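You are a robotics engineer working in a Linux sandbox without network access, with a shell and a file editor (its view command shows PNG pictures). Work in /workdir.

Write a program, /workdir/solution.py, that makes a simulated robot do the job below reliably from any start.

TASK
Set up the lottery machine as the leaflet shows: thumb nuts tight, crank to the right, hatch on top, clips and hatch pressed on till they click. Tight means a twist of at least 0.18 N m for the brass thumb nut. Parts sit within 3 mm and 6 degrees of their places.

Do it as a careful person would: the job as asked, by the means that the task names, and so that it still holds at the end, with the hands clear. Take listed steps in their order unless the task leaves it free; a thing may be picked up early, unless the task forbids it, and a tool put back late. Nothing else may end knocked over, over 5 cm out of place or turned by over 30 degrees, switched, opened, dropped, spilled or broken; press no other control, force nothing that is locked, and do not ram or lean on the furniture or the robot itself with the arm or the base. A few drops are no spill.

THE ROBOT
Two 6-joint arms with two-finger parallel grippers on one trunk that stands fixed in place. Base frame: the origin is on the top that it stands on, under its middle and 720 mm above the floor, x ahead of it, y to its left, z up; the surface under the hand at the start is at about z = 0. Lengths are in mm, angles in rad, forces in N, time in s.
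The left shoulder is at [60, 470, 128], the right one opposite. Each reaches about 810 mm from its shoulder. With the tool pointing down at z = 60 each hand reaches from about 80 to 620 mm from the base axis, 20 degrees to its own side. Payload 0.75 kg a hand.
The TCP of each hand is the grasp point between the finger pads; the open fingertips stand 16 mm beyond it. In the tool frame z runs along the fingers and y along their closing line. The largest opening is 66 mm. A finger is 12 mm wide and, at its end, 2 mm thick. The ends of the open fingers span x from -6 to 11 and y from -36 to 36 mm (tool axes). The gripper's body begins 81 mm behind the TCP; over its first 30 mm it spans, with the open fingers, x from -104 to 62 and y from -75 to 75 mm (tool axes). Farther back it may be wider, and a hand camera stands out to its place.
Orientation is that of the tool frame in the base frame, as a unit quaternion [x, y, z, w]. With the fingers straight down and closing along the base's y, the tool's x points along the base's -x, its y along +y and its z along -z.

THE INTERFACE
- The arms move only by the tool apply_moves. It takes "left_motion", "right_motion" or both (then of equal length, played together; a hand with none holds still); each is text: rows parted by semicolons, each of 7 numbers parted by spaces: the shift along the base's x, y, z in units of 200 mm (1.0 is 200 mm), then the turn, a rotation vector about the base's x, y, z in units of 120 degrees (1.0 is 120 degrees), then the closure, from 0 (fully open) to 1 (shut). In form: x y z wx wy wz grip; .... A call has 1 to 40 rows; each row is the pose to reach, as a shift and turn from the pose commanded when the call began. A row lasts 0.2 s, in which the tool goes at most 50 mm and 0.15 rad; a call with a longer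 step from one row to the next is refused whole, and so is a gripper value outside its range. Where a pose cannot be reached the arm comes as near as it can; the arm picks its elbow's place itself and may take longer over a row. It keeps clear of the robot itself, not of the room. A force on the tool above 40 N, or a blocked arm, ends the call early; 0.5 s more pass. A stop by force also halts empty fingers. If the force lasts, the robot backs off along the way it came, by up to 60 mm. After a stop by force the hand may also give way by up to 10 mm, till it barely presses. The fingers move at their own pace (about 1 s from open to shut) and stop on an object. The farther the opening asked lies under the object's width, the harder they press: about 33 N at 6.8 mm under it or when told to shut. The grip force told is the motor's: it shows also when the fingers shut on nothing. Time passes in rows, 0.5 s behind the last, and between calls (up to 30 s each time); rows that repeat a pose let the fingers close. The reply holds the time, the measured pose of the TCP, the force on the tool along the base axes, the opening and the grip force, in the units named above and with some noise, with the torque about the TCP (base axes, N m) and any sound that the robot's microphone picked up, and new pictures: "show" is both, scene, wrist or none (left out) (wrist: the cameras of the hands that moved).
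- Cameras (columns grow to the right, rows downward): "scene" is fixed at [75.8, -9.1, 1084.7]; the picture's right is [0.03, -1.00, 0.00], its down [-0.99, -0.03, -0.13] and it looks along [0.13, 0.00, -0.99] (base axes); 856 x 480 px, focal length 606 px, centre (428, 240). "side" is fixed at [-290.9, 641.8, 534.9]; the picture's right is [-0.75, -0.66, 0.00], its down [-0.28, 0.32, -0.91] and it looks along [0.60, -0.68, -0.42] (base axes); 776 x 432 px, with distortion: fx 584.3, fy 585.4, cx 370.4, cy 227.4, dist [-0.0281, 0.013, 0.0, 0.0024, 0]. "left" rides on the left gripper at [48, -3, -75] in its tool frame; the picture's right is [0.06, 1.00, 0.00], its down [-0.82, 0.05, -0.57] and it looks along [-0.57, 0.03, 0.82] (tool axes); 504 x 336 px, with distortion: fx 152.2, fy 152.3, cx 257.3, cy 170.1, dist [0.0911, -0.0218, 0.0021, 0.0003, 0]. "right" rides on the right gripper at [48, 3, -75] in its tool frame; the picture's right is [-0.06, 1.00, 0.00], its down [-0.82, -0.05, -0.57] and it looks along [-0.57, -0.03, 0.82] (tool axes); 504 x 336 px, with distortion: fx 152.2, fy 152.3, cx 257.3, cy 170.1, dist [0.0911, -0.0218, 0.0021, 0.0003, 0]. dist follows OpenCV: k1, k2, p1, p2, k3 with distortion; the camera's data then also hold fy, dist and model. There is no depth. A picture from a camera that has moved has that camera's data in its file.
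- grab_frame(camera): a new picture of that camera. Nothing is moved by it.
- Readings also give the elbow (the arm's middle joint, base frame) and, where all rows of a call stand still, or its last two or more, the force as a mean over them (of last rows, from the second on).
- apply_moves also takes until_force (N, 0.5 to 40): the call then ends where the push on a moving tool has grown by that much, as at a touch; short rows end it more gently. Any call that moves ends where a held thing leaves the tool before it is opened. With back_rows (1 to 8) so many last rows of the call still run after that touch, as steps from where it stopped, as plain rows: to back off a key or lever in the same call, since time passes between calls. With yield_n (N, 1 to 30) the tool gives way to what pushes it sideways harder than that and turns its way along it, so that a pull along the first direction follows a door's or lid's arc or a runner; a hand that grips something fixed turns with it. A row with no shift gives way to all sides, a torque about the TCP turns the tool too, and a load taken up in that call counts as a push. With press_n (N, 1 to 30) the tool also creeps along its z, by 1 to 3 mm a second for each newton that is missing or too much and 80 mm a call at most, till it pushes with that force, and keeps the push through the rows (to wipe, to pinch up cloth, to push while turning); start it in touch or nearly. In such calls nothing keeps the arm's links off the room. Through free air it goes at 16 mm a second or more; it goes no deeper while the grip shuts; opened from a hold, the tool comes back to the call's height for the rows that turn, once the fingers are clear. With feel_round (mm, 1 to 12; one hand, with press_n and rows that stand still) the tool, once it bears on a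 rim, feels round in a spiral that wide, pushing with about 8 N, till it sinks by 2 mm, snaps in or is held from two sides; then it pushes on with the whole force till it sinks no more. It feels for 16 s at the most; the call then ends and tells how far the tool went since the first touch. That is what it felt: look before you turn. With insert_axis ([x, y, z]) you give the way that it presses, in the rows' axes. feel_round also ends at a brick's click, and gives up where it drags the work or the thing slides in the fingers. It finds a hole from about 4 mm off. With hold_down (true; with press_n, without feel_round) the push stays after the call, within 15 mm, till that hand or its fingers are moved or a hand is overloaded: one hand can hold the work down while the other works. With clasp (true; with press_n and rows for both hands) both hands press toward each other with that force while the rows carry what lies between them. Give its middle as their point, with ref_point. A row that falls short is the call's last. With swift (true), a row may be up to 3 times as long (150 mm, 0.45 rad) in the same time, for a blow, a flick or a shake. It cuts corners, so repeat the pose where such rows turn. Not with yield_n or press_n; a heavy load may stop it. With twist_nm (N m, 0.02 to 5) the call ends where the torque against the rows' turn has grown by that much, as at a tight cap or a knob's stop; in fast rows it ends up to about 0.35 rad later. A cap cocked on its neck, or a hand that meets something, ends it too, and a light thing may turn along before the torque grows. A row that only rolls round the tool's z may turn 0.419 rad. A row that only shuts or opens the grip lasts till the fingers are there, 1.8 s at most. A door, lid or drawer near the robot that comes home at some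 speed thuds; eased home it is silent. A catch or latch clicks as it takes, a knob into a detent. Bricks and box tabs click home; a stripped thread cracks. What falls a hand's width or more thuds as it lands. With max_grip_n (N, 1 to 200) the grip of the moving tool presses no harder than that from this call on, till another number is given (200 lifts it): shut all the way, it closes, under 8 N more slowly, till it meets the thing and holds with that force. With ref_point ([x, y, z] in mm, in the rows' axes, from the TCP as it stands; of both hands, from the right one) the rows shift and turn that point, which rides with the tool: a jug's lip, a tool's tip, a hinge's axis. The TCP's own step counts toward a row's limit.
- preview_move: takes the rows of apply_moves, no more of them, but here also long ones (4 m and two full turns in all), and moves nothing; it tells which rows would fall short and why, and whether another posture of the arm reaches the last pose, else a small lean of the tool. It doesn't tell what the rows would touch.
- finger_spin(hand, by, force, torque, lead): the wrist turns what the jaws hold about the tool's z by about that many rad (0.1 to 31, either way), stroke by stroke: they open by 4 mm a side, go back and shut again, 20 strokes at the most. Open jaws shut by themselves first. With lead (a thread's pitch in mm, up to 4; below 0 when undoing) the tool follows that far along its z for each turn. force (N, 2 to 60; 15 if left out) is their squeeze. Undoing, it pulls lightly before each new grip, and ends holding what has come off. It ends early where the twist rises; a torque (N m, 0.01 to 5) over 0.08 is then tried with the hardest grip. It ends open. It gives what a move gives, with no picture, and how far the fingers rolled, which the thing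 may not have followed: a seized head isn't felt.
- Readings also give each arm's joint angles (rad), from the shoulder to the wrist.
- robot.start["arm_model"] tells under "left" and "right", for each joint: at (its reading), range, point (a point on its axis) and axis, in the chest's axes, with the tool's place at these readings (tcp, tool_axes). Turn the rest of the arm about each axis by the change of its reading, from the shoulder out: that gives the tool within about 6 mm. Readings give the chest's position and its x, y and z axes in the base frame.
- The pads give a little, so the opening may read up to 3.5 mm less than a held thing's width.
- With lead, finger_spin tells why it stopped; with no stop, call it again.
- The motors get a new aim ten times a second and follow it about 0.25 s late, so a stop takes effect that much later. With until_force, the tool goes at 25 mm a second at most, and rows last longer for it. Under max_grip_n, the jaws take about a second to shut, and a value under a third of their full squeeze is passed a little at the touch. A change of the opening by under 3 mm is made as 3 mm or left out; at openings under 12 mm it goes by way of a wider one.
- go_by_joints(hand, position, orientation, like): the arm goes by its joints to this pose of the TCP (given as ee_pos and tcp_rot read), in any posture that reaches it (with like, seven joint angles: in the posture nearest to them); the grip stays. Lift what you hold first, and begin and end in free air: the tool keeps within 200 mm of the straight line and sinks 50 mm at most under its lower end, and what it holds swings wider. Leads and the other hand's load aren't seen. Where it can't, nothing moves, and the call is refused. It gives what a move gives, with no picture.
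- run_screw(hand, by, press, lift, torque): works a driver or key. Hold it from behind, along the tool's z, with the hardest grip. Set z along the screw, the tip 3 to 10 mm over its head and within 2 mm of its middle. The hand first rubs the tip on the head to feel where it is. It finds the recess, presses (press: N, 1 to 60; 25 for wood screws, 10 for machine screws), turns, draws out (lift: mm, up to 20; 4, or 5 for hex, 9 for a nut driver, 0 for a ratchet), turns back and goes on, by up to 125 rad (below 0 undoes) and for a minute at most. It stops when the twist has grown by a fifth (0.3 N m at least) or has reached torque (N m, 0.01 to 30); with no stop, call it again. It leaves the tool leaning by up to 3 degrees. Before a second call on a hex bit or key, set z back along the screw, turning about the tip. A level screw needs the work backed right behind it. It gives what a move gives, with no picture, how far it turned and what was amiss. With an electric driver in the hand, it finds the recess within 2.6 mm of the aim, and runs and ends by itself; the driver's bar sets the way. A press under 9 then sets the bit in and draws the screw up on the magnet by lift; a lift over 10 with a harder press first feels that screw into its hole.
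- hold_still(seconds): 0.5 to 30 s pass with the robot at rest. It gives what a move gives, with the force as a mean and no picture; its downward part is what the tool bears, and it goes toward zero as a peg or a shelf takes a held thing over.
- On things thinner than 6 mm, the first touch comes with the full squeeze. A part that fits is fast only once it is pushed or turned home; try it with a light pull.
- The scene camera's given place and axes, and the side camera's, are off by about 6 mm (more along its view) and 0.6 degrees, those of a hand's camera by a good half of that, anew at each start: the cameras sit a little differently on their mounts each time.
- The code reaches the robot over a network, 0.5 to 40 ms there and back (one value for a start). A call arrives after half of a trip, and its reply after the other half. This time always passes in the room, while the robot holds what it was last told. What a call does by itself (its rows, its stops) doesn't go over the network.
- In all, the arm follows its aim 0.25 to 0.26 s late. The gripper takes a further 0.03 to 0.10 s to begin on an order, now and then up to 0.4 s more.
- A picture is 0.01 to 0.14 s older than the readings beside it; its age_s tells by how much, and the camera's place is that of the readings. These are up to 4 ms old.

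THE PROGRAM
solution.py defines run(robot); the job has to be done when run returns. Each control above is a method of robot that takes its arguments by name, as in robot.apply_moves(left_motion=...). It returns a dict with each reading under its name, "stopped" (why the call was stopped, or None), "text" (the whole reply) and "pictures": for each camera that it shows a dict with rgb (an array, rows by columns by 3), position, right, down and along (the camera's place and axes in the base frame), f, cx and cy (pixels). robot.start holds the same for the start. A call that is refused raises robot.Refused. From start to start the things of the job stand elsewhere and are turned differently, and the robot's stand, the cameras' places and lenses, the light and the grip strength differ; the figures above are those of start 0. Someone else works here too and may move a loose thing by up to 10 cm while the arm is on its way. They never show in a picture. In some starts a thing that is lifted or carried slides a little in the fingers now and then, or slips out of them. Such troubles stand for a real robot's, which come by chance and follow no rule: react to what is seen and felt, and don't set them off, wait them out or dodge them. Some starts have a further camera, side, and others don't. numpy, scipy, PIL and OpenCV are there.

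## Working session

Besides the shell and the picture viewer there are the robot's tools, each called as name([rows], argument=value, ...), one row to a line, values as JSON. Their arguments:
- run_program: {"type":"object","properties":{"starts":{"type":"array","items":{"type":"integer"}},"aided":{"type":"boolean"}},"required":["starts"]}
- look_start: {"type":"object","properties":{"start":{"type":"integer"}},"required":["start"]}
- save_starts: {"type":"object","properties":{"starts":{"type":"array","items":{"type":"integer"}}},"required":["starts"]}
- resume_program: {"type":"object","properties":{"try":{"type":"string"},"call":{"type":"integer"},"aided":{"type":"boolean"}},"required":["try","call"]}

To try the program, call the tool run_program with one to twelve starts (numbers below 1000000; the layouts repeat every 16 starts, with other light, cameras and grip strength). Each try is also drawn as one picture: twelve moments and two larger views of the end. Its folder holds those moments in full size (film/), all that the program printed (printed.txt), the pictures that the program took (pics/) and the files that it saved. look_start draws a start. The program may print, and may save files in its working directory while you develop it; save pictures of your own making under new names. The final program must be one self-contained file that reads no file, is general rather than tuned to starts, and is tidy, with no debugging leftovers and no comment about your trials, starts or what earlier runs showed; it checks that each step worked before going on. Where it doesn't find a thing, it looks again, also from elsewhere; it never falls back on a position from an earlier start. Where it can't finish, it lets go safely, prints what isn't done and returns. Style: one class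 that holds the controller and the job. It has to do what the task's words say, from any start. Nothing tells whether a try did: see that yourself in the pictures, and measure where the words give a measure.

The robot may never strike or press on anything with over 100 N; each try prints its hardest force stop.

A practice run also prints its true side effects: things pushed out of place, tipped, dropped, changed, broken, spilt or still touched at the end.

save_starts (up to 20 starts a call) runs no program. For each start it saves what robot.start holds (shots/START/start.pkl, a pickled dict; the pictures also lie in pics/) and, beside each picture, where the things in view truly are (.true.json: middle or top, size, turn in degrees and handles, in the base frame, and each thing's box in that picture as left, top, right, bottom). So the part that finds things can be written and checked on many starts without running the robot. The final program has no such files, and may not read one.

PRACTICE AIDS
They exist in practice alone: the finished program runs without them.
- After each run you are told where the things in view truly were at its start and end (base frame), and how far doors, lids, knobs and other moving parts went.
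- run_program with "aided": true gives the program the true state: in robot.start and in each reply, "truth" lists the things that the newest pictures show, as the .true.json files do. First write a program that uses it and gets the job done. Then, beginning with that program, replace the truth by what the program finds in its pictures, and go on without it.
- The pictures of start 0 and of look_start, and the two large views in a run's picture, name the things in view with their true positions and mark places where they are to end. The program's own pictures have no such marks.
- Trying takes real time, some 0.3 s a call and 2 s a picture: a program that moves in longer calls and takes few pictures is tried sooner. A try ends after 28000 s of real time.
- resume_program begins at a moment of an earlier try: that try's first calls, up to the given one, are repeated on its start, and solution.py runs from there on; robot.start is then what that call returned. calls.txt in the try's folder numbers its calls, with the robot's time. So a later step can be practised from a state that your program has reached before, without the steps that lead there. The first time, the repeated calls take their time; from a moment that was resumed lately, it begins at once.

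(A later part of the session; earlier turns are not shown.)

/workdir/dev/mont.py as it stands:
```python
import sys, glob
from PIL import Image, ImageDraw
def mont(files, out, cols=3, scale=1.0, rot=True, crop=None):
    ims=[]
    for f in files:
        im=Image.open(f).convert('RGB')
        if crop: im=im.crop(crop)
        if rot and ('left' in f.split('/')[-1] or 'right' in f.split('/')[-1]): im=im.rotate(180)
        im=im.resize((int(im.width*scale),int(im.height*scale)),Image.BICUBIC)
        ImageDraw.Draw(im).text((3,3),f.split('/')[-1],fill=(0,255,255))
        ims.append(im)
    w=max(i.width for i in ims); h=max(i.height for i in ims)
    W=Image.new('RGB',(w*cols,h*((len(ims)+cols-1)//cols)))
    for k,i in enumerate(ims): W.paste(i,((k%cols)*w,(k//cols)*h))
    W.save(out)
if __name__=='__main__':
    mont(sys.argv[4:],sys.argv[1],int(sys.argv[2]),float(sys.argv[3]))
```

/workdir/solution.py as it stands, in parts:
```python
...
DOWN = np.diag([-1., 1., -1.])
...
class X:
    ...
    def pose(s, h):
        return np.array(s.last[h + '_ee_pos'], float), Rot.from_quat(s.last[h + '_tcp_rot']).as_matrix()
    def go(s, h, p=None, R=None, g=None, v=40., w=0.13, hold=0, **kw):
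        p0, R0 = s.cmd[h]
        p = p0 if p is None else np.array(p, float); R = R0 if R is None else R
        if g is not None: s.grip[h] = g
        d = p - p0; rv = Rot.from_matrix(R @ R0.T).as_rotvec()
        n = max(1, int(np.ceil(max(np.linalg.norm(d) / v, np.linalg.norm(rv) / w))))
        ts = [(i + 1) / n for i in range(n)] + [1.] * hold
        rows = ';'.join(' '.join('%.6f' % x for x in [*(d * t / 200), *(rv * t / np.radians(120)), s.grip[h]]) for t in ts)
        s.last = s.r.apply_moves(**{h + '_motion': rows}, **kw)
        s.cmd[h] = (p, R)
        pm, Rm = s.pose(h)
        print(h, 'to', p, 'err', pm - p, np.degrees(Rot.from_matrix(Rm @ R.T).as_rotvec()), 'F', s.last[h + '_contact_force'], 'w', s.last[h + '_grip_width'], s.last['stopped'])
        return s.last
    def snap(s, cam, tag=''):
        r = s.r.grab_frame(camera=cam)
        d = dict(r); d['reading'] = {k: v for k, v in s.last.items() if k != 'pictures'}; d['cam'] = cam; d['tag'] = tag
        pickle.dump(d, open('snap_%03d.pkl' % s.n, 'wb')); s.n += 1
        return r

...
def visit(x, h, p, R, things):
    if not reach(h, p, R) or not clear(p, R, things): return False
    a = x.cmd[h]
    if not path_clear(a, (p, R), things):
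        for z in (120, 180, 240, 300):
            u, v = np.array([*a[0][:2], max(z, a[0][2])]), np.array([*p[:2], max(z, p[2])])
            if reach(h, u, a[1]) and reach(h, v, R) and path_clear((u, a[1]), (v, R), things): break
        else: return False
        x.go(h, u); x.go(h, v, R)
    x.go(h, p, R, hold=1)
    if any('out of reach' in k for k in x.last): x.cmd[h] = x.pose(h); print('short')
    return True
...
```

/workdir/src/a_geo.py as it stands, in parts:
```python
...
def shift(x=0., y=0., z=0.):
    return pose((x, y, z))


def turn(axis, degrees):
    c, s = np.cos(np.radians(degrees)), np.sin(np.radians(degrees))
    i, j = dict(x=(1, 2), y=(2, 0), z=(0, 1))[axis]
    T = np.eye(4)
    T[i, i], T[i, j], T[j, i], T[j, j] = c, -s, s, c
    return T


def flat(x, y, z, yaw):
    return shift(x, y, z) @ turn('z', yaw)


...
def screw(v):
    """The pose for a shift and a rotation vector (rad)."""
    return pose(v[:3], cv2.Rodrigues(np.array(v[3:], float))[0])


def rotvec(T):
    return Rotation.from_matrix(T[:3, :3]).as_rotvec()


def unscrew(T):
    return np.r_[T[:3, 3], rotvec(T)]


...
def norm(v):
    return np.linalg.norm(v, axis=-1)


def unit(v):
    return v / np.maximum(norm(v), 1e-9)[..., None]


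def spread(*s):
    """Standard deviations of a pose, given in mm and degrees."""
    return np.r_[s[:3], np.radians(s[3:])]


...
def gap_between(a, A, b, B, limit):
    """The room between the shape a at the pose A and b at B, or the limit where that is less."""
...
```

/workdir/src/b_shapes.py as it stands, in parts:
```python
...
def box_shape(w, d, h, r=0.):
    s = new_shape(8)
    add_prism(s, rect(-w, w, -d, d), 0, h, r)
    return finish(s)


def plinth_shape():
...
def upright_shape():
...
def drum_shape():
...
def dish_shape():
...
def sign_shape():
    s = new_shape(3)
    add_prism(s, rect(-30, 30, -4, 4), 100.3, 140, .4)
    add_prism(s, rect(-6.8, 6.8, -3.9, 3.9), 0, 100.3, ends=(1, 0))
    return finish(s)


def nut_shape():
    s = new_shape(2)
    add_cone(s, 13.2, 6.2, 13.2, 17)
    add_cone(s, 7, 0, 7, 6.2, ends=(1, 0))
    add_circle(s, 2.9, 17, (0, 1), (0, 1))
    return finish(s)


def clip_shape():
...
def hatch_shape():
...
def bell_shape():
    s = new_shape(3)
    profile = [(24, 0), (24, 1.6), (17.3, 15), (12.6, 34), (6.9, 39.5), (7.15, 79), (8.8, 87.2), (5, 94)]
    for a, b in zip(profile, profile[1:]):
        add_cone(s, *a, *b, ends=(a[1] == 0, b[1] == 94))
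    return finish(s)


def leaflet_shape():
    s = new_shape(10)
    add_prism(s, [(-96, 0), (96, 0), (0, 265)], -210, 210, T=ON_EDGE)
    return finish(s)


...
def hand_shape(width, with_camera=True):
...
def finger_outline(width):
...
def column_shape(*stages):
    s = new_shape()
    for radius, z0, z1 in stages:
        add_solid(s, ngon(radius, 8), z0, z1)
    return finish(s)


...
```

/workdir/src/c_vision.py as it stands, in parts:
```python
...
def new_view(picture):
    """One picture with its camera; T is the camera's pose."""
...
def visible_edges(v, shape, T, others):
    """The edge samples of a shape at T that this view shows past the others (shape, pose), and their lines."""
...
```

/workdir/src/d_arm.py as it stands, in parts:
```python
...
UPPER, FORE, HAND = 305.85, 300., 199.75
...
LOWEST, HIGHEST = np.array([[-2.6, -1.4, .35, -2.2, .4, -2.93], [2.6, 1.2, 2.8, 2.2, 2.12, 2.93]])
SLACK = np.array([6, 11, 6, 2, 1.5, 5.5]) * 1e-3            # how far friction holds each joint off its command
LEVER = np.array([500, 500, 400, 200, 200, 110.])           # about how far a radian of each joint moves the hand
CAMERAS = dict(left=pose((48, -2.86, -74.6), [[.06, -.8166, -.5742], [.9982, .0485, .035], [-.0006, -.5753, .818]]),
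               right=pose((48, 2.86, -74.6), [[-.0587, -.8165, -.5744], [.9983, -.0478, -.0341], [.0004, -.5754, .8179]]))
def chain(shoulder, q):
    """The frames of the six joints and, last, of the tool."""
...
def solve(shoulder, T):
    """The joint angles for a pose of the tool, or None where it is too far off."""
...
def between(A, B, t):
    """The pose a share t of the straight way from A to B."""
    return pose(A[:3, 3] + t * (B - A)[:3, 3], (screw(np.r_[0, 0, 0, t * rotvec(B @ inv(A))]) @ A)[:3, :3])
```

```bash
cd /workdir; sed -i 's/^LOWEST, HIGHEST = .*/LOWEST, HIGHEST = np.array([[-2.6, -1.4, .35, -2.2, .4, -2.93], [2.6, 1.3, 2.8, 2.2, 2.12, 2.93]])/' src/d_arm.py
cat > src/e_kit.py <<'E'


# ---------------------------------------------------------------- what is known of each kind of part
def kind(shape, turns, grips, lift):
    """turns: how many turns about z look alike. grips: point, direction of the closing line and width.

    lift: how far the part has to rise to come free of its seat."""
    return SimpleNamespace(shape=shape, alike=[turn('z', 360 * k / turns) for k in range(turns)], grips=grips, lift=lift)


KINDS = dict(
    plinth=kind(plinth_shape(), 1, [], 0),
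    upright=kind(upright_shape(), 1, [((-28, 0, 112), yaw, 35.4) for yaw in (0, 180)], 20),
    nut=kind(nut_shape(), 24, [((0, 0, 14), 0, 26)], 12),
    dish=kind(dish_shape(), 2, [((0, 0, 16), 0, 52)], 7),
    drum=kind(drum_shape(), 1, [((0, 0, 120), yaw, 52) for yaw in (90, 270)], 18),
    clip=kind(clip_shape(), 2, [((0, 0, 14), 0, 45)], 6),
    hatch=kind(hatch_shape(), 24, [((0, 0, 22), 0, 17.6)], 7),
    sign=kind(sign_shape(), 1, [((0, 0, 125), yaw, 8) for yaw in (0, 180)], 24),
    bell=kind(bell_shape(), 24, [((0, 0, 68), 0, 14.2)], 7),
    large_board=kind(box_shape(160, 115, 8, 1.5), 2, [], 0),
    small_board=kind(box_shape(105, 130, 8, 1.5), 2, [], 0),
    leaflet=kind(leaflet_shape(), 2, [], 0))

# The leaflet's steps: each part's place in the plinth's frame (x to the right, y to the back).
STEPS = (('upright', flat(-68, 40, TOP, 180)), ('upright', flat(68, 40, TOP, 0)),
         ('nut', shift(-86, 40, TOP + 8)), ('nut', shift(86, 40, TOP + 8)),
         ('dish', shift(0, -58, TOP)), ('drum', shift(0, 40, TOP + 42)),
         ('clip', shift(-40, 40, TOP + 119)), ('clip', shift(40, 40, TOP + 119)),
         ('hatch', shift(0, 40, TOP + 175)), ('sign', shift(-90, -54, TOP)), ('bell', shift(86, -54, TOP)))

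FIXTURES = [(column_shape((52, 0, 700)), HERE)] + [
    (column_shape((112, 0, 25), (68, 25, 170)), shift(60, y)) for y in (-470, 470)]


def grip_pose(point, yaw, tilt):
    """The tool's pose in the part's frame."""
    return shift(*point) @ turn('z', yaw) @ turn('y', tilt) @ DOWN @ shift(*-PAD)


class_marker = None
E
sed -i '/^class_marker/d' src/e_kit.py; python3 - <<'E'
s=open('/workdir/src/e_kit.py').read().rstrip()+'\n'; open('/workdir/src/e_kit.py','w').write(s)
E
cat > src/f_motion.py <<'E'


class Job:
    """Controls both arms and sets up the machine."""

    def __init__(self, robot):
        self.robot, self.reply = robot, robot.start
        self.rng = np.random.default_rng(1)
        self.things, self.plinth = [], None
        self.arms = [self.new_arm('left', 470), self.new_arm('right', -470)]

    # ------------------------------------------------------------ moving
    def new_arm(self, name, y):
        """The true joints are the read ones plus zero, and turn about base; shoulder is the base as read."""
        U, _, V = np.linalg.svd(CAMERAS[name][:3, :3])
        arm = SimpleNamespace(name=name, side=np.sign(y), shoulder=np.array([60., y, 128]), zero=np.zeros(6),
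                              mount=pose(CAMERAS[name][:3, 3], U @ V), width=OPEN, sag=np.zeros(6), slack=SLACK.copy(),
                              held=None, hold=None)
        arm.base, arm.command = arm.shoulder.copy(), self.read_pose(arm)
        return arm

    def read(self, arm, what):
        return np.array(self.reply[f'{arm.name}_{what}'], float)

    def read_pose(self, arm):
        return pose(self.read(arm, 'ee_pos'), Rotation.from_quat(self.read(arm, 'tcp_rot')).as_matrix())

    def joints(self, arm):
        T = self.read_pose(arm)
        while (q := solve(arm.shoulder, T)) is None:
            T[:3, 3] -= unit(T[:3, 3] - HAND * T[:3, 2] - arm.shoulder)
        return q + arm.zero

    def tool(self, arm, q=None):
        return chain(arm.base, self.joints(arm) if q is None else q)[-1]

    def reach(self, arm, T, spare=0.):
        """The true joint angles for this pose of the tool, or None."""
        q = solve(arm.base, T)
        if q is not None and (q - arm.zero > LOWEST + spare).all() and (q - arm.zero < HIGHEST - spare).all():
            return q

    def send(self, arm, commands, **options):
        """Plays commanded joint angles as rows, cut to the allowed size. Tells whether all of them were played."""
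        poses = [arm.command]
        for q in commands:
            A, B = poses[-1], chain(arm.shoulder, q - arm.zero)[-1]
            n = int(max(norm((B - A)[:3, 3]) / 48, norm(rotvec(B @ inv(A))) / .145)) + 1
            poses += [between(A, B, (k + 1) / n) for k in range(n)]
        poses = poses[1:] or poses
        while poses:
            rows = []
            for T in poses[:40]:
                angle = rotvec(T @ inv(arm.command))
                if norm(angle) > 2.8:
                    break
                rows.append(np.r_[(T - arm.command)[:3, 3] / 200, angle / np.radians(120), 1 - arm.width / OPEN])
            text = ';'.join(' '.join(f'{x:.6f}' for x in row) for row in rows)
            self.reply = self.robot.apply_moves(**{f'{arm.name}_motion': text}, **options)
            arm.command, poses = poses[len(rows) - 1], poses[len(rows):]
            if self.reply['stopped'] or any('out of reach' in key for key in self.reply):
                arm.command = self.read_pose(arm)
                return False
        return True

    def glide(self, arm, path, free=True, **options):
        """Moves through true joint angles, a row each, leading each joint by what its friction takes.

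        In free air, what is left over at the end teaches the joints' sag and friction."""
        start = self.joints(arm)
        ways = np.clip(np.diff([start] + list(path), axis=0) * LEVER / .15, -1, 1)
        commands = [q + arm.sag + arm.slack * way for q, way in zip(path, ways)]
        done = self.send(arm, commands + commands[-1:] * 2 + [path[-1] + arm.sag], **options)
        if done and free:
            short = np.clip(path[-1] - self.joints(arm), -.02, .02) * (np.abs(ways[-1]) > .9)
            arm.sag += .35 * short
            arm.slack = np.clip(arm.slack + .2 * short * ways[-1], .4 * SLACK, 2 * SLACK)
        return done

    def straight(self, arm, goal, pace=12., **options):
        """Moves the tool straight to a pose, at pace mm a row."""
        start = self.tool(arm)
        n = int(max(norm((goal - start)[:3, 3]), 200 * norm(rotvec(goal @ inv(start)))) / pace) + 1
        path = [solve(arm.base, between(start, goal, (k + 1) / n)) for k in range(n)]
        return all(q is not None for q in path) and self.glide(arm, path, **options)

    def miss(self, arm, goal, points):
        """How far points that ride with the tool are from where the goal would put them."""
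        return norm(put(self.tool(arm), points) - put(goal, points)).max()

    def settle(self, arm, goal, points=(PAD,), within=.6, tries=4):
        for _ in range(tries):
            if self.miss(arm, goal, points) < within:
                return True
            self.straight(arm, goal)
        return self.miss(arm, goal, points) < within

    def set_fingers(self, arm, width, **options):
        arm.width = float(np.clip(width, 0, OPEN))
        self.send(arm, [], **options)
        return self.read(arm, 'grip_width')

    # ------------------------------------------------------------ keeping clear
    def obstacles(self, *but):
        return [(t.shape, t.T) for t in self.things
                if t.T is not None and not any(t is other for other in but + tuple(arm.held for arm in self.arms))]

    def links(self, arm, q, width):
        frames = chain(arm.base, q)
        return [(hand_shape(round(float(width))), frames[6]), (LIMB, frames[3])]

    def surroundings(self, arm, *but):
        other = self.arms[arm is self.arms[0]]
        return self.obstacles(*but) + FIXTURES + self.links(other, self.joints(other), OPEN)

    def room(self, movers, others, limit):
        """The least room that the movers have to the table and the others, or the limit where that is less."""
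        for shape, T in movers:
            limit = min(limit, (shape.corners @ T[2, :3]).min() + T[2, 3])
            for other in others:
                limit = gap_between(shape, T, *other, limit)
        return limit

    def movers(self, arm, q):
        links = self.links(arm, q, arm.width if arm.held is None else self.read(arm, 'grip_width'))
        return links + ([(arm.held.shape, links[0][1] @ arm.hold)] if arm.held else [])

    def route(self, arm, goal, margin=22.):
        """Corners of a free way in joint space, found by growing a tree from each end."""
        start, others = self.joints(arm), self.surroundings(arm)
        ends = [(q, min(margin, self.room(self.movers(arm, q), others, margin) - 1.5)) for q in (start, goal)]

        def free(q):
            need = min([margin] + [room + .12 * max(0, norm((q - end) * LEVER) - 6) for end, room in ends])
            return self.room(self.movers(arm, q), others, need) >= need

        def clear(a, b):
            steps = np.linspace(a, b, int(norm((b - a) * LEVER) / 18) + 3)[1:]
            return all(free(steps[k]) for k in np.argsort([f'{k:08b}'[::-1] for k in range(len(steps))]))

        trees = [[[start]], [[goal]]]
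        way = [start, goal] if clear(start, goal) else None
        for k in range(600):
            if way:
                break
            mine, theirs = trees[k % 2], trees[1 - k % 2]
            branch = mine[self.rng.integers(len(mine))]
            q = branch[-1] + self.rng.normal(size=6) * self.rng.uniform(10, 70) / LEVER
            q[1] -= self.rng.uniform(0, .3)
            q = np.clip(q, LOWEST + .05 + arm.zero, HIGHEST - .05 + arm.zero)
            if clear(branch[-1], q):
                mine.append(branch + [q])
                for other in sorted(theirs, key=lambda b: self.tool(arm, b[-1])[2, 3])[-2:] + theirs[:1]:
                    if not way and clear(q, other[-1]):
                        way = (mine[-1] + other[::-1])[::1 - 2 * (k % 2)]
        k = 0
        while way and k < len(way) - 2:
            if clear(way[k], way[k + 2]):
                del way[k + 1]
            else:
                k += 1
        return way

    def travel(self, arm, goal, margin=22., pace=36.):
        """Goes to true joint angles round whatever is in the way, easing off at each corner."""
        way = self.route(arm, goal, margin) or self.route(arm, goal, margin / 2)
        if not way:
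            return False
        path = []
        for a, b in zip(way, way[1:]):
            length = max(norm((b - a) * LEVER), 300 * norm(b[3:] - a[3:]))
            n = int(length / pace) + 3
            speed = np.minimum(np.minimum(np.arange(1, n + 1), np.arange(n, 0, -1)) / 2.5, 1)
            path += list(a + np.outer(np.cumsum(speed) / speed.sum(), b - a))
        return self.glide(arm, path)

    def park(self, arm):
        goal = self.reach(arm, shift(330, arm.side * 470, 300) @ DOWN)
        return norm((goal - self.joints(arm)) * LEVER) < 40 or self.travel(arm, goal)
E
cat > src/g_sight.py <<'E'

    # ------------------------------------------------------------ looking with the hands
    def look(self, arm):
        """A picture of the hand's camera, placed by the arm's calibration."""
        self.send(arm, [], show='wrist')
        v = new_view(self.reply['pictures'][arm.name])
        v.q, v.width = self.joints(arm), float(self.read(arm, 'grip_width'))
        self.place_camera(arm, v)
        return v

    def place_camera(self, arm, v):
        v.tool = self.tool(arm, v.q)
        v.T = v.tool @ arm.mount
        v.hand = (hand_shape(round(v.width), False), v.tool)
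        v.load = [(arm.held.shape, v.tool @ arm.hold)] if arm.held else []

    def in_front(self, v, thing):
        """What may hide the thing in this view."""
        span = norm(put(thing.T, thing.shape.middle) - v.T[:3, 3]) + thing.shape.radius
        near = [(s, T) for s, T in self.obstacles(thing) if norm(put(T, s.middle) - v.T[:3, 3]) - s.radius < span]
        return [v.hand] + v.load + near

    def find_mount(self, arm, views):
        """Where the camera sits on the hand, from the fingers' outlines in some of its pictures."""
        v = new_view(self.reply['pictures'][arm.name])
        v.tone, v.T = np.mean([view.tone for view in views], 0), arm.mount
        fits = [fit(v, finger_outline(OPEN), HERE, [], v.T, spread(3, 3, 5, .25, .25, .25), self.rng) for _ in range(3)]
        best = max(fits, key=lambda f: f.score)
        if best.score > .4:
            arm.mount = inv(best.T) @ arm.mount
        return best.score > .4

    def viewpoints(self, arm, count):
        """Well spread postures from which the hand's camera sees the plinth."""
        others, found = self.surroundings(arm), []
        middle = put(self.plinth.T, (0, 0, TOP))
        azimuth = np.degrees(np.arctan2(*(middle - arm.base)[1::-1]))
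        for _ in range(3000):
            lean, tilt, spin, ahead, far = self.rng.uniform((-80, 0, -130, 10, 110), (80, 45, 130, 70, 170))
            T = pose(middle) @ turn('z', azimuth + lean) @ turn('y', -tilt) @ turn('z', spin - lean) @ DOWN
            q = self.reach(arm, T @ shift(-ahead, 0, -far), .15)
            if q is not None and self.room(self.links(arm, q, OPEN), others, 45) >= 45:
                found.append(q)
            if len(found) == 60:
                break
        found, chosen = np.array(found), [int(np.argmin([abs(q[3]) + abs(q[5]) for q in found]))]
        while len(chosen) < count:
            gaps = norm((found[:, None] - found[chosen]) * (3, 2, 1.5, 2, 1.5, .8))
            chosen.append(int(gaps.min(1).argmax()))
        return sorted(found[chosen], key=lambda q: q[5] * arm.side)

    def fit_plinth(self, arm, v, sigma, tries):
        """Keeps with the view the best fit of the plinth in it, as the plinth's pose in the camera's frame."""
        self.place_camera(arm, v)
        others = self.in_front(v, self.plinth)
        for rng in [self.rng] * tries or [None]:
            f = fit(v, self.plinth.shape, self.plinth.T, others, v.T, sigma, rng)
            f = fit(v, self.plinth.shape, f.T, others, f.T, spread(9, 9, 9, 3, 3, 3), reaches=(1.5, 1.5))
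            if f.score > v.score:
                v.score, v.plinth = f.score, inv(v.T) @ f.T
                v.weights = np.linalg.cholesky(np.linalg.inv(np.linalg.inv(f.H + np.eye(6) * 1e-3) * .25 +
                                                             np.diag(spread(.2, .2, .2, .06, .06, .06) ** 2))).T

    def solve_arm(self, arm, views, mount):
        """Fits the joints' zeros, the base and the mount to the views. Gives each view's misfit."""
        sigma = np.r_[np.radians([3, 1, 1, 3, 2, 2]), 20, 20, 2, spread(.4, .4, .4, .25, .25, .25)]
        read = [v.q - arm.zero for v in views]

        def misfits(x):
            zero, base, change = np.split(x * sigma, [6, 9])
            return np.array([v.weights @ unscrew(inv(chain(arm.shoulder + base, q + zero)[-1] @ mount @ screw(change)
                                                     @ v.plinth) @ self.plinth.T) for v, q in zip(views, read)])

        def cost(x):
            r = misfits(x)
            return np.r_[(r / (1 + (r ** 2).sum(1, keepdims=True) / 30) ** .4).ravel(), x]

        x = least_squares(lambda x: np.r_[misfits(x).ravel() / 5, x], np.zeros(15), loss='soft_l1', max_nfev=20).x
        x = least_squares(cost, x, max_nfev=30).x
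        arm.zero, base, change = np.split(x * sigma, [6, 9])
        arm.base, arm.mount = arm.shoulder + base, mount @ screw(change)
        for v, q in zip(views, read):
            v.q = q + arm.zero
        return norm(misfits(x))

    def calibrate(self, arm):
        """Learns how the arm truly stands to its readings, from views of the plinth."""
        views, mount = [], None
        for count in (7, 4, 4):
            for q in self.viewpoints(arm, count):
                if self.travel(arm, q, 40):
                    views.append(self.look(arm))
                    views[-1].score = -1
            if mount is None and self.find_mount(arm, views):
                mount = arm.mount
            if mount is None:
                continue
            for sigma, tries in ((spread(9, 9, 7, 3, 3, 3), 2), (spread(3, 3, 3, 1, 1, 1), 1), (spread(2, 2, 2, .5, .5, .5), 0)):
                for v in views:
                    self.fit_plinth(arm, v, sigma, tries)
                    v.distances = None
                misfits = self.solve_arm(arm, views, mount)
            if sum(m < 6 and v.score > .25 for m, v in zip(misfits, views)) >= 6:
                return True
        return False
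E
cat > src/z_dev.py <<'E'


# ================================================================ development only
import pickle, time, os, sys
from PIL import Image, ImageDraw
np.set_printoptions(precision=2, suppress=True, linewidth=200)
TRUE_KIND = {'lottery plinth': 'plinth', 'drum upright': 'upright', 'red lottery drum': 'drum', 'green ball dish': 'dish', 'prize sign': 'sign', 'brass thumb nut': 'nut', 'black axle clip': 'clip', 'gold drum hatch': 'hatch', 'brass hand bell': 'bell', 'large lottery parts board': 'large_board', 'small lottery parts board': 'small_board', 'lottery machine leaflet': 'leaflet'}
def true_things(things):
    if isinstance(things, dict): things = things['things']
    out = []
    for t in things:
        k = TRUE_KIND.get(t['name'])
        if not k: continue
        T = flat(*t['centre'][:2], max(0, t['centre'][2] - t['size'][2] / 2) if t['tilt'] else t['foot_top_z'][0], t['yaw'])
        if k == 'small_board': T[2, 3] = 0
        if k == 'drum': T = T @ shift(-21)
        out.append(SimpleNamespace(kind=k, shape=KINDS[k].shape, T=T, placed=False, tilt=t['tilt']))
    return out
def six(T): return np.r_[T[:3, 3], np.degrees(rotvec(T))]
def overlay(v, shapes, others=(), scale=2, box=None, label=''):
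    im = Image.fromarray(v.rgb); box = box or (0, 0, im.width, im.height)
    im = im.crop(box).resize((int((box[2] - box[0]) * scale), int((box[3] - box[1]) * scale)), Image.BICUBIC)
    d = ImageDraw.Draw(im)
    for k, (s, T) in enumerate(shapes):
        for (u, w) in (visible_edges(v, s, T, [o for o in list(others) + list(shapes) if o[1] is not T]).uv + .5 - box[:2]) * scale:
            d.rectangle([u - .5, w - .5, u + .5, w + .5], fill=[(0, 255, 255), (255, 0, 255), (0, 255, 0)][k % 3])
    im = im.rotate(180) if v.size[0] == 504 else im
    ImageDraw.Draw(im).text((3, 3), label, fill=(255, 255, 0))
    return im
class Counter:
    def __init__(s, robot, n=0): s.robot, s.n, s.start, s.Refused = robot, n, robot.start, robot.Refused
    def __getattr__(s, name):
        f = getattr(s.robot, name)
        def call(**kw):
            r = f(**kw); s.n += 1
            if r.get('stopped'): print('   call', s.n, 'stopped:', r['stopped'])
            extra = [f'{k}: {r[k]}' for k in r if not k.startswith(('left_', 'right_', 'chest')) and k not in ('stopped', 'text', 'time_s', 'pictures', 'truth')]
            if extra and name != 'grab_frame': print('   call', s.n, extra)
            return r
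        return call
class Base(Job):
    def __init__(s, robot):
        super().__init__(Counter(robot)); s.pics = 0
    def seed(s):
        s.things = true_things(s.robot.start['truth']); s.plinth = [t for t in s.things if t.kind == 'plinth'][0]
    def save(s, tag):
        things = [SimpleNamespace(**{k: v for k, v in vars(t).items() if k != 'shape'}) for t in s.things]
        arms = [SimpleNamespace(**{**vars(a), 'held': [i for i, t in enumerate(s.things) if t is a.held]}) for a in s.arms]
        pickle.dump(dict(things=things, arms=arms, n=s.robot.n, extra={k: v for k, v in vars(s).items() if k.startswith('keep')}), open(f'state_{s.robot.n}.pkl', 'wb'))
        print(f'== state {tag} at call {s.robot.n}, t={s.reply["time_s"]}, cpu={time.process_time():.0f}')
    def load(s, path):
        d = pickle.load(open(path, 'rb')); s.things, s.arms, s.robot.n = d['things'], d['arms'], d['n']; vars(s).update(d['extra'])
        for t in s.things: t.shape = KINDS[t.kind].shape
        for a in s.arms: a.held = s.things[a.held[0]] if a.held else None
        s.plinth = [t for t in s.things if t.kind == 'plinth'][0]
    def look(s, arm):
        v = super().look(arm); v.n = s.robot.n
        return v
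    def draw(s, v, shapes, tag='', **kw):
        overlay(v, shapes, [v.hand], label=f'{v.n} {tag}', **kw).save(f'o_{v.n:04d}_{tag}.png')
E
cat > dev/x1.py <<'E'
class Dev(Base):
    def solve_arm(s, arm, views, mount):
        m = super().solve_arm(arm, views, mount)
        print(arm.name, 'misfit', m, 'score', np.array([v.score for v in views]), '\n   zero', np.degrees(arm.zero), 'base', arm.base - arm.shoulder, 'mount', six(inv(CAMERAS[arm.name]) @ arm.mount))
        s.views = views
        return m
    def glide(s, arm, path, **kw):
        r = super().glide(arm, path, **kw)
        print('      glide', len(path), 'err mrad', (path[-1] - s.joints(arm)) * 1e3, 'mm', (s.tool(arm, path[-1]) - s.tool(arm))[:3, 3], 'sag', arm.sag * 1e3, 'slack', arm.slack * 1e3)
        return r
def run(robot):
    s = Dev(robot); s.seed()
    for arm in s.arms: s.park(arm)
    for arm in s.arms:
        print(s.calibrate(arm))
        for v in s.views: s.place_camera(arm, v); s.draw(v, [(s.plinth.shape, s.plinth.T)], 'cal', scale=1)
        s.park(arm)
    s.save('calibrated')
E
cat > mk <<'E'
#!/bin/bash
# dev build: ./mk dev/x1.py
cd /workdir; cat src/[a-y]_*.py src/z_dev.py "$@" > solution.py; python3 -c "import solution" 
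E
chmod +x mk; ./mk dev/x1.py
cat > dev/fake.py <<'E'
"""kinematic stand-in for the robot: checks that code runs, no physics, blank pictures"""
import pickle, json, numpy as np, sys
sys.path.insert(0,'/workdir')
from scipy.spatial.transform import Rotation
class Fake:
    class Refused(Exception): pass
    def __init__(s, st):
        s.start=pickle.load(open(f'/workdir/shots/{st}/start.pkl','rb'))
        s.start['truth']=json.load(open(f'/workdir/shots/{st}/pics/000_scene.true.json'))['things']
        s.r=dict(s.start); s.r.pop('arm_model'); s.rows=0; s.calls=0
    def apply_moves(s, **kw):
        s.calls+=1
        for h in ('left','right'):
            if h+'_motion' in kw:
                R=np.array([[float(x) for x in r.split()] for r in kw[h+'_motion'].split(';')]); assert len(R)<=40; s.rows+=len(R)
                P=np.vstack([np.zeros(3),R[:,:3]*200]); Q=Rotation.from_rotvec(np.vstack([np.zeros(3),R[:,3:6]*np.radians(120)]))
                assert np.linalg.norm(np.diff(P,axis=0),axis=1).max()<=50 and (Q[1:]*Q[:-1].inv()).magnitude().max()<=.15
                s.r[h+'_ee_pos']=np.array(s.r[h+'_ee_pos'])+P[-1]; s.r[h+'_tcp_rot']=(Q[-1]*Rotation.from_quat(s.r[h+'_tcp_rot'])).as_quat()
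                s.r[h+'_grip_width']=66*(1-R[-1,6])
        return dict(s.r)
    def grab_frame(s, **kw): return dict(s.r)
E
cd tmp && time python3 -c "
import sys; sys.path[:0]=['/workdir','/workdir/dev']
from fake import Fake
from solution import *
for st in (0,6,14):
    r=Fake(st); s=Base(r); s.seed()
    for arm in s.arms: print(s.park(arm))
    for arm in s.arms:
        t=time.time(); Q=s.viewpoints(arm,7); print(np.array(Q) if st==6 else '', time.time()-t)
        print([s.travel(arm,q,40) for q in Q], s.park(arm), time.time()-t, r.rows, r.calls)
"
```

```text
True
True
 0.09781455993652344
[True, True, True, True, True, True, True] True 0.38910865783691406 230 11
 0.06522727012634277
[True, True, True, True, True, True, True] True 0.26143598556518555 401 20
True
True
[[-1.33  0.89  0.64  0.35  1.3  -2.04]
 [-1.06  0.89  0.69 -0.24  1.21 -1.69]
 [-1.23  0.56  1.24  0.02  0.63 -0.08]
 [-1.11  0.89  0.55 -0.22  1.15  0.  ]
 [-1.37  0.92  0.56  0.19  1.29  1.29]
 [-1.06  0.83  0.76 -0.44  1.21  2.2 ]
 [-1.13  0.53  1.41 -0.46  0.59  2.6 ]] 0.12706828117370605
[True, True, True, True, True, True, True] True 0.49004507064819336 210 11
[[ 1.25  0.09  1.85 -0.5   1.12  2.33]
 [ 0.94 -0.16  2.16 -0.07  0.6   1.03]
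 [ 0.92  0.24  1.47  0.04  1.3  -0.01]
 [ 1.59  0.03  2.17 -0.93  0.92 -0.44]
 [ 0.42 -0.17  2.09  0.82  0.92 -1.01]
 [ 1.34  0.3   1.7  -0.46  1.23 -1.59]
 [ 0.77  0.08  1.69  0.23  1.24 -2.43]] 0.05904078483581543
[True, True, True, True, True, True, True] True 0.29941678047180176 396 20
True
True
 0.0873265266418457
[True, True, True, True, True, True, True] True 0.3229069709777832 223 11
 0.07104730606079102
[True, True, True, True, True, True, True] True 0.32117271423339844 404 20
real	0m2.658s
user	0m2.811s
sys	0m0.040s
```

```bash
cd /workdir; python3 - <<'E'
s=open('/workdir/src/z_dev.py').read()
s=s.replace("TRUE_KIND = {","""_log = None
def print(*a):
    global _log
    _log = _log or open('log.txt', 'w')
    _log.write(' '.join('%.2f' % x if isinstance(x, float) else str(x) for x in a) + '\\n'); _log.flush()
TRUE_KIND = {""",1)
open('/workdir/src/z_dev.py','w').write(s)
E
./mk dev/x1.py
```

```text
(no output)
```

run_program(starts=[0,6], aided=true)

```text
start 0: the program ran to its end; ended at 115 s after 34 calls; force stops 0; side effects: none; picture: runs/009_start0/film.png
truly, at the start (base frame, mm): lottery plinth middle [291.0, -60.0, 23.0], turned -93.0 degrees; drum upright middle [380.0, 138.0, 71.0], turned 90.0 degrees; drum upright middle [380.0, -278.0, 71.0], turned -90.0 degrees; red lottery drum middle [362.0, 299.0, 78.0], turned -90.0 degrees; green ball dish middle [253.0, -286.0, 19.0], turned -85.0 degrees; prize sign middle [385.0, -400.0, 78.0], turned -90.0 degrees; brass hand bell middle [186.0, 322.0, 51.0], turned 81.0 degrees; brass thumb nut middle [245.0, 120.0, 17.0], turned -90.0 degrees; black axle clip middle [245.0, 180.0, 18.0], turned -90.0 degrees; brass thumb nut middle [185.0, -253.0, 17.0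], turned -35.0 degrees; black axle clip middle [200.0, -385.0, 18.0], turned -90.0 degrees; gold drum hatch middle [240.0, 250.0, 22.0], turned -90.0 degrees; large lottery parts board middle [320.0, 255.0, 4.0], turned -90.0 degrees; lottery machine leaflet middle [571.0, -92.0, 133.0], turned -94.0 degrees; small lottery parts board middle [295.0, -325.0, 15.0], turned -90.0 degrees
truly, at the end (base frame, mm): lottery plinth middle [291.0, -60.0, 23.0], turned -93.0 degrees; drum upright middle [380.0, 138.0, 71.0], turned 90.0 degrees; drum upright middle [380.0, -278.0, 71.0], turned -90.0 degrees; red lottery drum middle [362.0, 299.0, 78.0], turned -90.0 degrees; green ball dish middle [253.0, -286.0, 19.0], turned -85.0 degrees; prize sign middle [385.0, -400.0, 78.0], turned -90.0 degrees; brass hand bell middle [186.0, 322.0, 51.0], turned 81.0 degrees; brass thumb nut middle [245.0, 120.0, 17.0], turned -90.0 degrees; black axle clip middle [245.0, 180.0, 18.0], turned -90.0 degrees; brass thumb nut middle [185.0, -253.0, 17.0], turned -35.0 degrees; black axle clip middle [200.0, -385.0, 18.0], turned -90.0 degrees; gold drum hatch middle [240.0, 250.0, 22.0], turned -90.0 degrees; small lottery parts board middle [295.0, -325.0, 15.0], turned -90.0 degrees; large lottery parts board middle [320.0, 255.0, 4.0], turned -90.0 degrees

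start 6: the program ran to its end; ended at 110 s after 33 calls; force stops 0; side effects: none; picture: runs/009_start6/film.png
truly, at the start (base frame, mm): lottery plinth middle [283.0, -159.0, 23.0], turned -95.0 degrees; drum upright middle [380.0, 38.0, 71.0], turned 90.0 degrees; drum upright middle [380.0, -378.0, 71.0], turned -90.0 degrees; red lottery drum middle [362.0, 199.0, 78.0], turned -90.0 degrees; green ball dish middle [277.0, -399.0, 19.0], turned 119.0 degrees; prize sign middle [385.0, -500.0, 78.0], turned -90.0 degrees; brass hand bell middle [147.0, 261.0, 47.0], turned 125.0 degrees; brass thumb nut middle [245.0, 20.0, 17.0], turned -90.0 degrees; black axle clip middle [245.0, 80.0, 18.0], turned -90.0 degrees; brass thumb nut middle [195.0, -395.0, 17.0], turned -90.0 degrees; black axle clip middle [226.0, -496.0, 18.0], turned 79.0 degrees; gold drum hatch middle [227.0, 130.0, 22.0], turned 91.0 degrees; large lottery parts board middle [320.0, 155.0, 4.0], turned -90.0 degrees; lottery machine leaflet middle [573.0, -235.0, 133.0], turned -90.0 degrees; small lottery parts board middle [295.0, -425.0, 15.0], turned -90.0 degrees
truly, at the end (base frame, mm): lottery plinth middle [283.0, -159.0, 23.0], turned -95.0 degrees; drum upright middle [380.0, 38.0, 71.0], turned 90.0 degrees; drum upright middle [380.0, -378.0, 71.0], turned -90.0 degrees; red lottery drum middle [362.0, 199.0, 78.0], turned -90.0 degrees; green ball dish middle [277.0, -399.0, 19.0], turned 119.0 degrees; prize sign middle [385.0, -500.0, 78.0], turned -90.0 degrees; brass hand bell middle [147.0, 261.0, 47.0], turned 125.0 degrees; brass thumb nut middle [245.0, 20.0, 17.0], turned -90.0 degrees; black axle clip middle [245.0, 80.0, 18.0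], turned -90.0 degrees; brass thumb nut middle [195.0, -395.0, 17.0], turned -90.0 degrees; black axle clip middle [226.0, -496.0, 18.0], turned 79.0 degrees; gold drum hatch middle [227.0, 130.0, 22.0], turned 91.0 degrees; small lottery parts board middle [295.0, -425.0, 15.0], turned -90.0 degrees; lottery machine leaflet middle [573.0, -235.0, 133.0], turned -90.0 degrees; large lottery parts board middle [320.0, 155.0, 4.0], turned -90.0 degrees
```

```bash
cd /workdir; cat runs/009_start0/log.txt | cut -c1-230; grep -v glide runs/009_start6/log.txt; python3 dev/mont.py tmp/m.png 4 .8 runs/009_start6/o_*
```

```text
   call 1 ["left joints allow a turn about the tool's z of: [2.967, -2.967]"]
      glide 13 err mrad [-6.31  0.47 10.49  8.24 -7.01 -4.4 ] mm [ 0.1 -0.1 -3.2] sag [-2.21  0.17  3.67  0.   -2.45 -1.54] slack [ 4.74 10.91  8.1   2.    0.6   4.62]
   call 2 ["right joints allow a turn about the tool's z of: [2.967, -2.967]"]
      glide 20 err mrad [ 13.68  -4.67  23.4  -18.52 -20.93   9.2 ] mm [ 0.3  0.1 -5.6] sag [ 4.79 -1.64  7.    0.   -7.    3.22] slack [ 3.26 11.93 10.    2.    0.6   3.66]
   call 3 ["left joints allow a turn about the tool's z of: [5.411, -0.524]"]
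      glide 32 err mrad [ 15.53  -9.35  -2.98 -26.53 -24.74  24.89] mm [ 3.27 -2.5   5.93] sag [ 3.23 -3.11  2.63 -7.   -9.45  5.46] slack [2.4  9.04 7.5  0.8  3.   2.2 ]
   call 4 ["left joints allow a turn about the tool's z of: [5.411, -0.524]"]
   call 5 ["left joints allow a turn about the tool's z of: [5.061, -1.047]"]
      glide 17 err mrad [  8.12 -15.66  13.37 -14.63 -17.96   5.25] mm [1.62 0.07 4.59] sag [  6.07  -8.59   7.31 -12.12 -15.74   7.3 ] slack [4.02 5.9  4.83 3.73 0.6  3.25]
   call 6 ["left joints allow a turn about the tool's z of: [5.061, -1.047]"]
   call 7 ["left joints allow a turn about the tool's z of: [4.363, -1.571]"]
      glide 15 err mrad [  3.88   0.17 -11.96 -17.17  17.78  26.92] mm [-0.52 -0.67  3.17] sag [  7.43  -8.53   3.12 -18.13  -9.52  14.3 ] slack [4.8  5.87 2.44 4.   0.6  7.25]
   call 8 ["left joints allow a turn about the tool's z of: [4.363, -1.571]"]
   call 9 ["left joints allow a turn about the tool's z of: [3.665, -2.443]"]
      glide 19 err mrad [ -7.51  13.69 -36.72  19.84  32.31 -15.37] mm [-0.67 -0.41  5.17] sag [  4.8   -3.74  -3.88 -11.19  -2.52   8.92] slack [6.3  8.61 6.44 4.   3.   4.18]
   call 10 ["left joints allow a turn about the tool's z of: [3.665, -2.443]"]
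   call 11 ["left joints allow a turn about the tool's z of: [2.793, -3.142]"]
      glide 11 err mrad [-10.27 -12.64  -4.4   27.15   7.22 -13.82] mm [-0.97  0.39  7.91] sag [ 1.2  -8.16 -5.42 -4.19  0.01  4.08] slack [ 4.25 11.14  5.56  0.8   1.56  2.2 ]
   call 12 ["left joints allow a turn about the tool's z of: [2.793, -3.142]"]
   call 13 ["left joints allow a turn about the tool's z of: [1.222, -4.712]"]
      glide 17 err mrad [-12.77  -6.5   20.97  20.03 -40.14 -17.48] mm [-0.9  -0.12 -2.93] sag [ -3.27 -10.44   1.58   2.81  -6.99  -2.04] slack [ 2.4  12.43  9.56  0.8   3.    2.2 ]
   call 14 ["left joints allow a turn about the tool's z of: [1.222, -4.712]"]
   call 15 ["left joints allow a turn about the tool's z of: [0.698, -5.236]"]
      glide 12 err mrad [ -3.17 -21.91  33.11  -5.26 -46.63  11.07] mm [-1.13 -2.4   2.35] sag [ -4.38 -17.44   8.58   0.97 -13.99   1.84] slack [3.03 8.43 5.56 0.8  0.6  4.41]
   call 16 ["left joints allow a turn about the tool's z of: [0.698, -5.236]"]
left misfit [2.65 3.56 1.83 2.4  6.86 1.99 3.02] score [0.64 0.64 0.63 0.64 0.68 0.69 0.75] 
   zero [-0.09  0.51  0.06  3.25  1.32  0.4 ] base [-1.5  -5.89  0.65] mount [-0.79  1.59  0.92 -0.25 -0.02  0.32]
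left misfit [2.65 3.57 1.83 2.39 6.86 2.   3.02] score [0.64 0.64 0.63 0.64 0.68 0.69 0.75] 
   zero [-0.09  0.51  0.06  3.25  1.32  0.4 ] base [-1.49 -5.88  0.65] mount [-0.79  1.59  0.92 -0.25 -0.02  0.32]
left misfit [2.67 3.63 1.84 2.38 6.86 1.99 3.02] score [0.64 0.65 0.63 0.64 0.68 0.69 0.75] 
   zero [-0.09  0.51  0.05  3.25  1.32  0.4 ] base [-1.49 -5.87  0.65] mount [-0.79  1.59  0.92 -0.25 -0.02  0.32]
True
   call 17 ["left joints allow a turn about the tool's z of: [2.269, -3.665]"]
   call 18 ["left joints allow a turn about the tool's z of: [2.967, -2.967]"]
      glide 32 err mrad [ -2.82  12.47   5.5   12.43   5.56 -10.15] mm [ 0.3   1.67 -5.03] sag [ -5.36 -13.07  10.51   5.32 -12.04  -1.71] slack [2.47 5.94 6.66 0.8  1.71 6.44]
   call 19 ["right joints allow a turn about the tool's z of: [0.524, -5.411]"]
      glide 31 err mrad [-24.17   0.18  -0.49  32.84 -27.17 -35.62] mm [4.3  1.46 0.33] sag [ -2.21  -1.57   6.83   7.   -14.    -3.78] slack [ 7.26 11.97 10.1   0.8   0.6   7.66]
   call 20 ["right joints allow a turn about the tool's z of: [0.524, -5.411]"]
   call 21 ["right joints allow a turn about the tool's z of: [0.873, -5.061]"]
      glide 12 err mrad [-5.05 -4.59 -0.38 16.46 -5.02 -8.2 ] mm [-0.19  1.38  2.12] sag [ -3.98  -3.18   6.7   12.76 -15.76  -6.65] slack [ 8.27 11.05 10.17  4.    0.6   9.3 ]
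   call 22 ["right joints allow a turn about the tool's z of: [0.873, -5.061]"]
   call 23 ["right joints allow a turn about the tool's z of: [1.396, -4.538]"]
      glide 11 err mrad [-10.78  15.42  -8.6   34.63  11.1  -45.47] mm [ 0.72  1.97 -2.12] sag [ -7.75   2.22   3.68  19.76 -11.87 -13.65] slack [10.43  7.97  8.45  4.    0.6  11.  ]
   call 24 ["right joints allow a turn about the tool's z of: [1.396, -4.538]"]
   call 25 ["right joints allow a turn about the tool's z of: [3.142, -2.967]"]
      glide 18 err mrad [ 11.46  -9.02   5.5  -43.87  -0.08  29.79] mm [ 1.93 -2.79  2.53] sag [ -3.74  -0.94   5.61  12.76 -11.9   -6.65] slack [12.    6.16  7.35  4.    0.6   7.  ]
   call 26 ["right joints allow a turn about the tool's z of: [3.142, -2.967]"]
   call 27 ["right joints allow a turn about the tool's z of: [4.189, -1.745]"]
      glide 18 err mrad [ 23.36  -8.4   12.34 -36.09 -40.1   27.65] mm [-1.33  2.04 -0.62] sag [  3.26  -3.88   9.93   5.76 -18.9    0.35] slack [8.   7.84 9.82 0.8  3.   3.  ]
   call 28 ["right joints allow a turn about the tool's z of: [4.189, -1.745]"]
   call 29 ["right joints allow a turn about the tool's z of: [4.712, -1.222]"]
      glide 11 err mrad [ -1.01  -9.75  25.51 -31.33 -45.5   26.84] mm [ 4.2   0.14 -1.06] sag [  2.9   -7.29  16.93  -1.24 -25.9    7.35] slack [7.8  5.89 5.82 4.   0.6  2.2 ]
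   call 30 ["right joints allow a turn about the tool's z of: [4.712, -1.222]"]
   call 31 ["right joints allow a turn about the tool's z of: [5.236, -0.698]"]
      glide 14 err mrad [ -1.07 -14.97  18.75   7.51 -30.35 -36.07] mm [0.74 1.35 1.17] sag [  2.53 -12.53  23.49   1.39 -32.9    0.35] slack [8.01 4.4  2.4  4.   0.6  6.2 ]
   call 32 ["right joints allow a turn about the tool's z of: [5.236, -0.698]"]
right misfit [5.27 5.58 1.76 3.61 3.55 6.6  2.04] score [0.73 0.73 0.75 0.65 0.64 0.65 0.68] 
   zero [ 1.1   0.57 -0.33 -3.81 -0.82  1.84] base [-4.79  3.   -0.3 ] mount [-2.61  0.01  1.53  0.31 -0.12  0.01]
right misfit [5.27 5.59 1.76 3.65 3.55 6.54 2.04] score [0.73 0.73 0.75 0.66 0.64 0.65 0.68] 
   zero [ 1.1   0.57 -0.33 -3.81 -0.82  1.84] base [-4.79  3.   -0.29] mount [-2.61  0.01  1.53  0.3  -0.12  0.01]
right misfit [5.17 5.56 1.77 3.64 3.55 6.62 2.05] score [0.73 0.73 0.75 0.66 0.64 0.66 0.68] 
   zero [ 1.09  0.57 -0.33 -3.81 -0.81  1.84] base [-4.81  3.01 -0.31] mount [-2.61  0.01  1.52  0.3  -0.12  0.01]
True
   call 33 ["right joints allow a turn about the tool's z of: [3.142, -2.967]"]
   call 34 ["right joints allow a turn about the tool's z of: [2.967, -2.967]"]
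      glide 21 err mrad [ 16.88   1.3    4.59 -24.58  13.86   9.13] mm [-3.18 -0.07 -1.79] sag [  8.43 -12.08  25.1   -5.61 -28.05   3.55] slack [4.64 4.4  3.32 4.   3.   8.03]
== state calibrated at call 34, t=114.8, cpu=11
   call 1 ["left joints allow a turn about the tool's z of: [2.967, -2.967]"]
   call 2 ["right joints allow a turn about the tool's z of: [2.967, -2.967]"]
   call 3 ["left joints allow a turn about the tool's z of: [5.061, -0.873]"]
   call 4 ["left joints allow a turn about the tool's z of: [5.061, -0.873]"]
   call 5 ["left joints allow a turn about the tool's z of: [4.712, -1.222]"]
   call 6 ["left joints allow a turn about the tool's z of: [4.712, -1.222]"]
   call 7 ["left joints allow a turn about the tool's z of: [2.967, -2.967]"]
   call 8 ["left joints allow a turn about the tool's z of: [2.967, -2.967]"]
   call 9 ["left joints allow a turn about the tool's z of: [2.967, -2.967]"]
   call 10 ["left joints allow a turn about the tool's z of: [2.967, -2.967]"]
   call 11 ["left joints allow a turn about the tool's z of: [1.745, -4.363]"]
   call 12 ["left joints allow a turn about the tool's z of: [1.745, -4.363]"]
   call 13 ["left joints allow a turn about the tool's z of: [0.873, -5.236]"]
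   call 14 ["left joints allow a turn about the tool's z of: [0.873, -5.236]"]
   call 15 ["left joints allow a turn about the tool's z of: [0.524, -5.585]"]
   call 16 ["left joints allow a turn about the tool's z of: [0.524, -5.585]"]
left misfit [0.67 4.07 1.33 3.91 3.01 0.87 2.14] score [0.66 0.65 0.62 0.74 0.63 0.75 0.7 ] 
   zero [-0.17  0.29 -0.16  1.54 -2.73 -1.09] base [-13.34  -1.98  -0.36] mount [4.28 1.94 4.93 0.29 0.13 0.26]
left misfit [0.67 4.12 1.5  3.88 3.01 0.87 2.13] score [0.66 0.65 0.62 0.74 0.63 0.75 0.7 ] 
   zero [-0.16  0.29 -0.15  1.54 -2.73 -1.09] base [-13.4   -2.01  -0.38] mount [4.28 1.92 4.92 0.28 0.13 0.26]
left misfit [0.66 4.11 1.5  3.89 2.99 0.85 2.1 ] score [0.66 0.65 0.62 0.74 0.63 0.75 0.7 ] 
   zero [-0.16  0.28 -0.15  1.54 -2.73 -1.09] base [-13.41  -2.    -0.4 ] mount [4.27 1.92 4.93 0.29 0.13 0.26]
True
   call 17 ["left joints allow a turn about the tool's z of: [2.443, -3.491]"]
   call 18 ["left joints allow a turn about the tool's z of: [2.967, -2.967]"]
   call 19 ["right joints allow a turn about the tool's z of: [1.396, -4.712]"]
   call 20 ["right joints allow a turn about the tool's z of: [1.396, -4.712]"]
   call 21 ["right joints allow a turn about the tool's z of: [2.269, -3.665]"]
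   call 22 ["right joints allow a turn about the tool's z of: [2.269, -3.665]"]
   call 23 ["right joints allow a turn about the tool's z of: [2.793, -3.316]"]
   call 24 ["right joints allow a turn about the tool's z of: [2.793, -3.316]"]
   call 25 ["right joints allow a turn about the tool's z of: [2.967, -2.967]"]
   call 26 ["right joints allow a turn about the tool's z of: [2.967, -2.967]"]
   call 27 ["right joints allow a turn about the tool's z of: [4.014, -1.92]"]
   call 28 ["right joints allow a turn about the tool's z of: [4.014, -1.92]"]
   call 29 ["right joints allow a turn about the tool's z of: [5.236, -0.698]"]
   call 30 ["right joints allow a turn about the tool's z of: [5.236, -0.698]"]
   call 31 ["right joints allow a turn about the tool's z of: [5.236, -0.698]"]
   call 32 ["right joints allow a turn about the tool's z of: [5.236, -0.698]"]
right misfit [3.59 2.78 2.86 4.29 1.52 3.4  1.48] score [0.72 0.67 0.68 0.64 0.69 0.67 0.61] 
   zero [-1.1  -0.18 -0.38  4.72 -0.28 -0.69] base [-1.12 -5.07 -1.47] mount [-1.46 -0.34  2.35  0.15  0.11  0.23]
right misfit [3.63 2.78 2.9  4.29 1.53 3.39 1.48] score [0.72 0.67 0.68 0.64 0.69 0.67 0.61] 
   zero [-1.1  -0.18 -0.38  4.72 -0.28 -0.68] base [-1.12 -5.07 -1.46] mount [-1.46 -0.34  2.35  0.15  0.1   0.23]
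right misfit [3.61 2.78 2.91 4.32 1.52 3.23 1.48] score [0.72 0.67 0.68 0.64 0.69 0.67 0.61] 
   zero [-1.1  -0.19 -0.38  4.73 -0.28 -0.69] base [-1.12 -5.07 -1.46] mount [-1.46 -0.34  2.36  0.15  0.1   0.23]
True
   call 33 ["right joints allow a turn about the tool's z of: [2.967, -2.967]"]
== state calibrated at call 33, t=109.9, cpu=11
```

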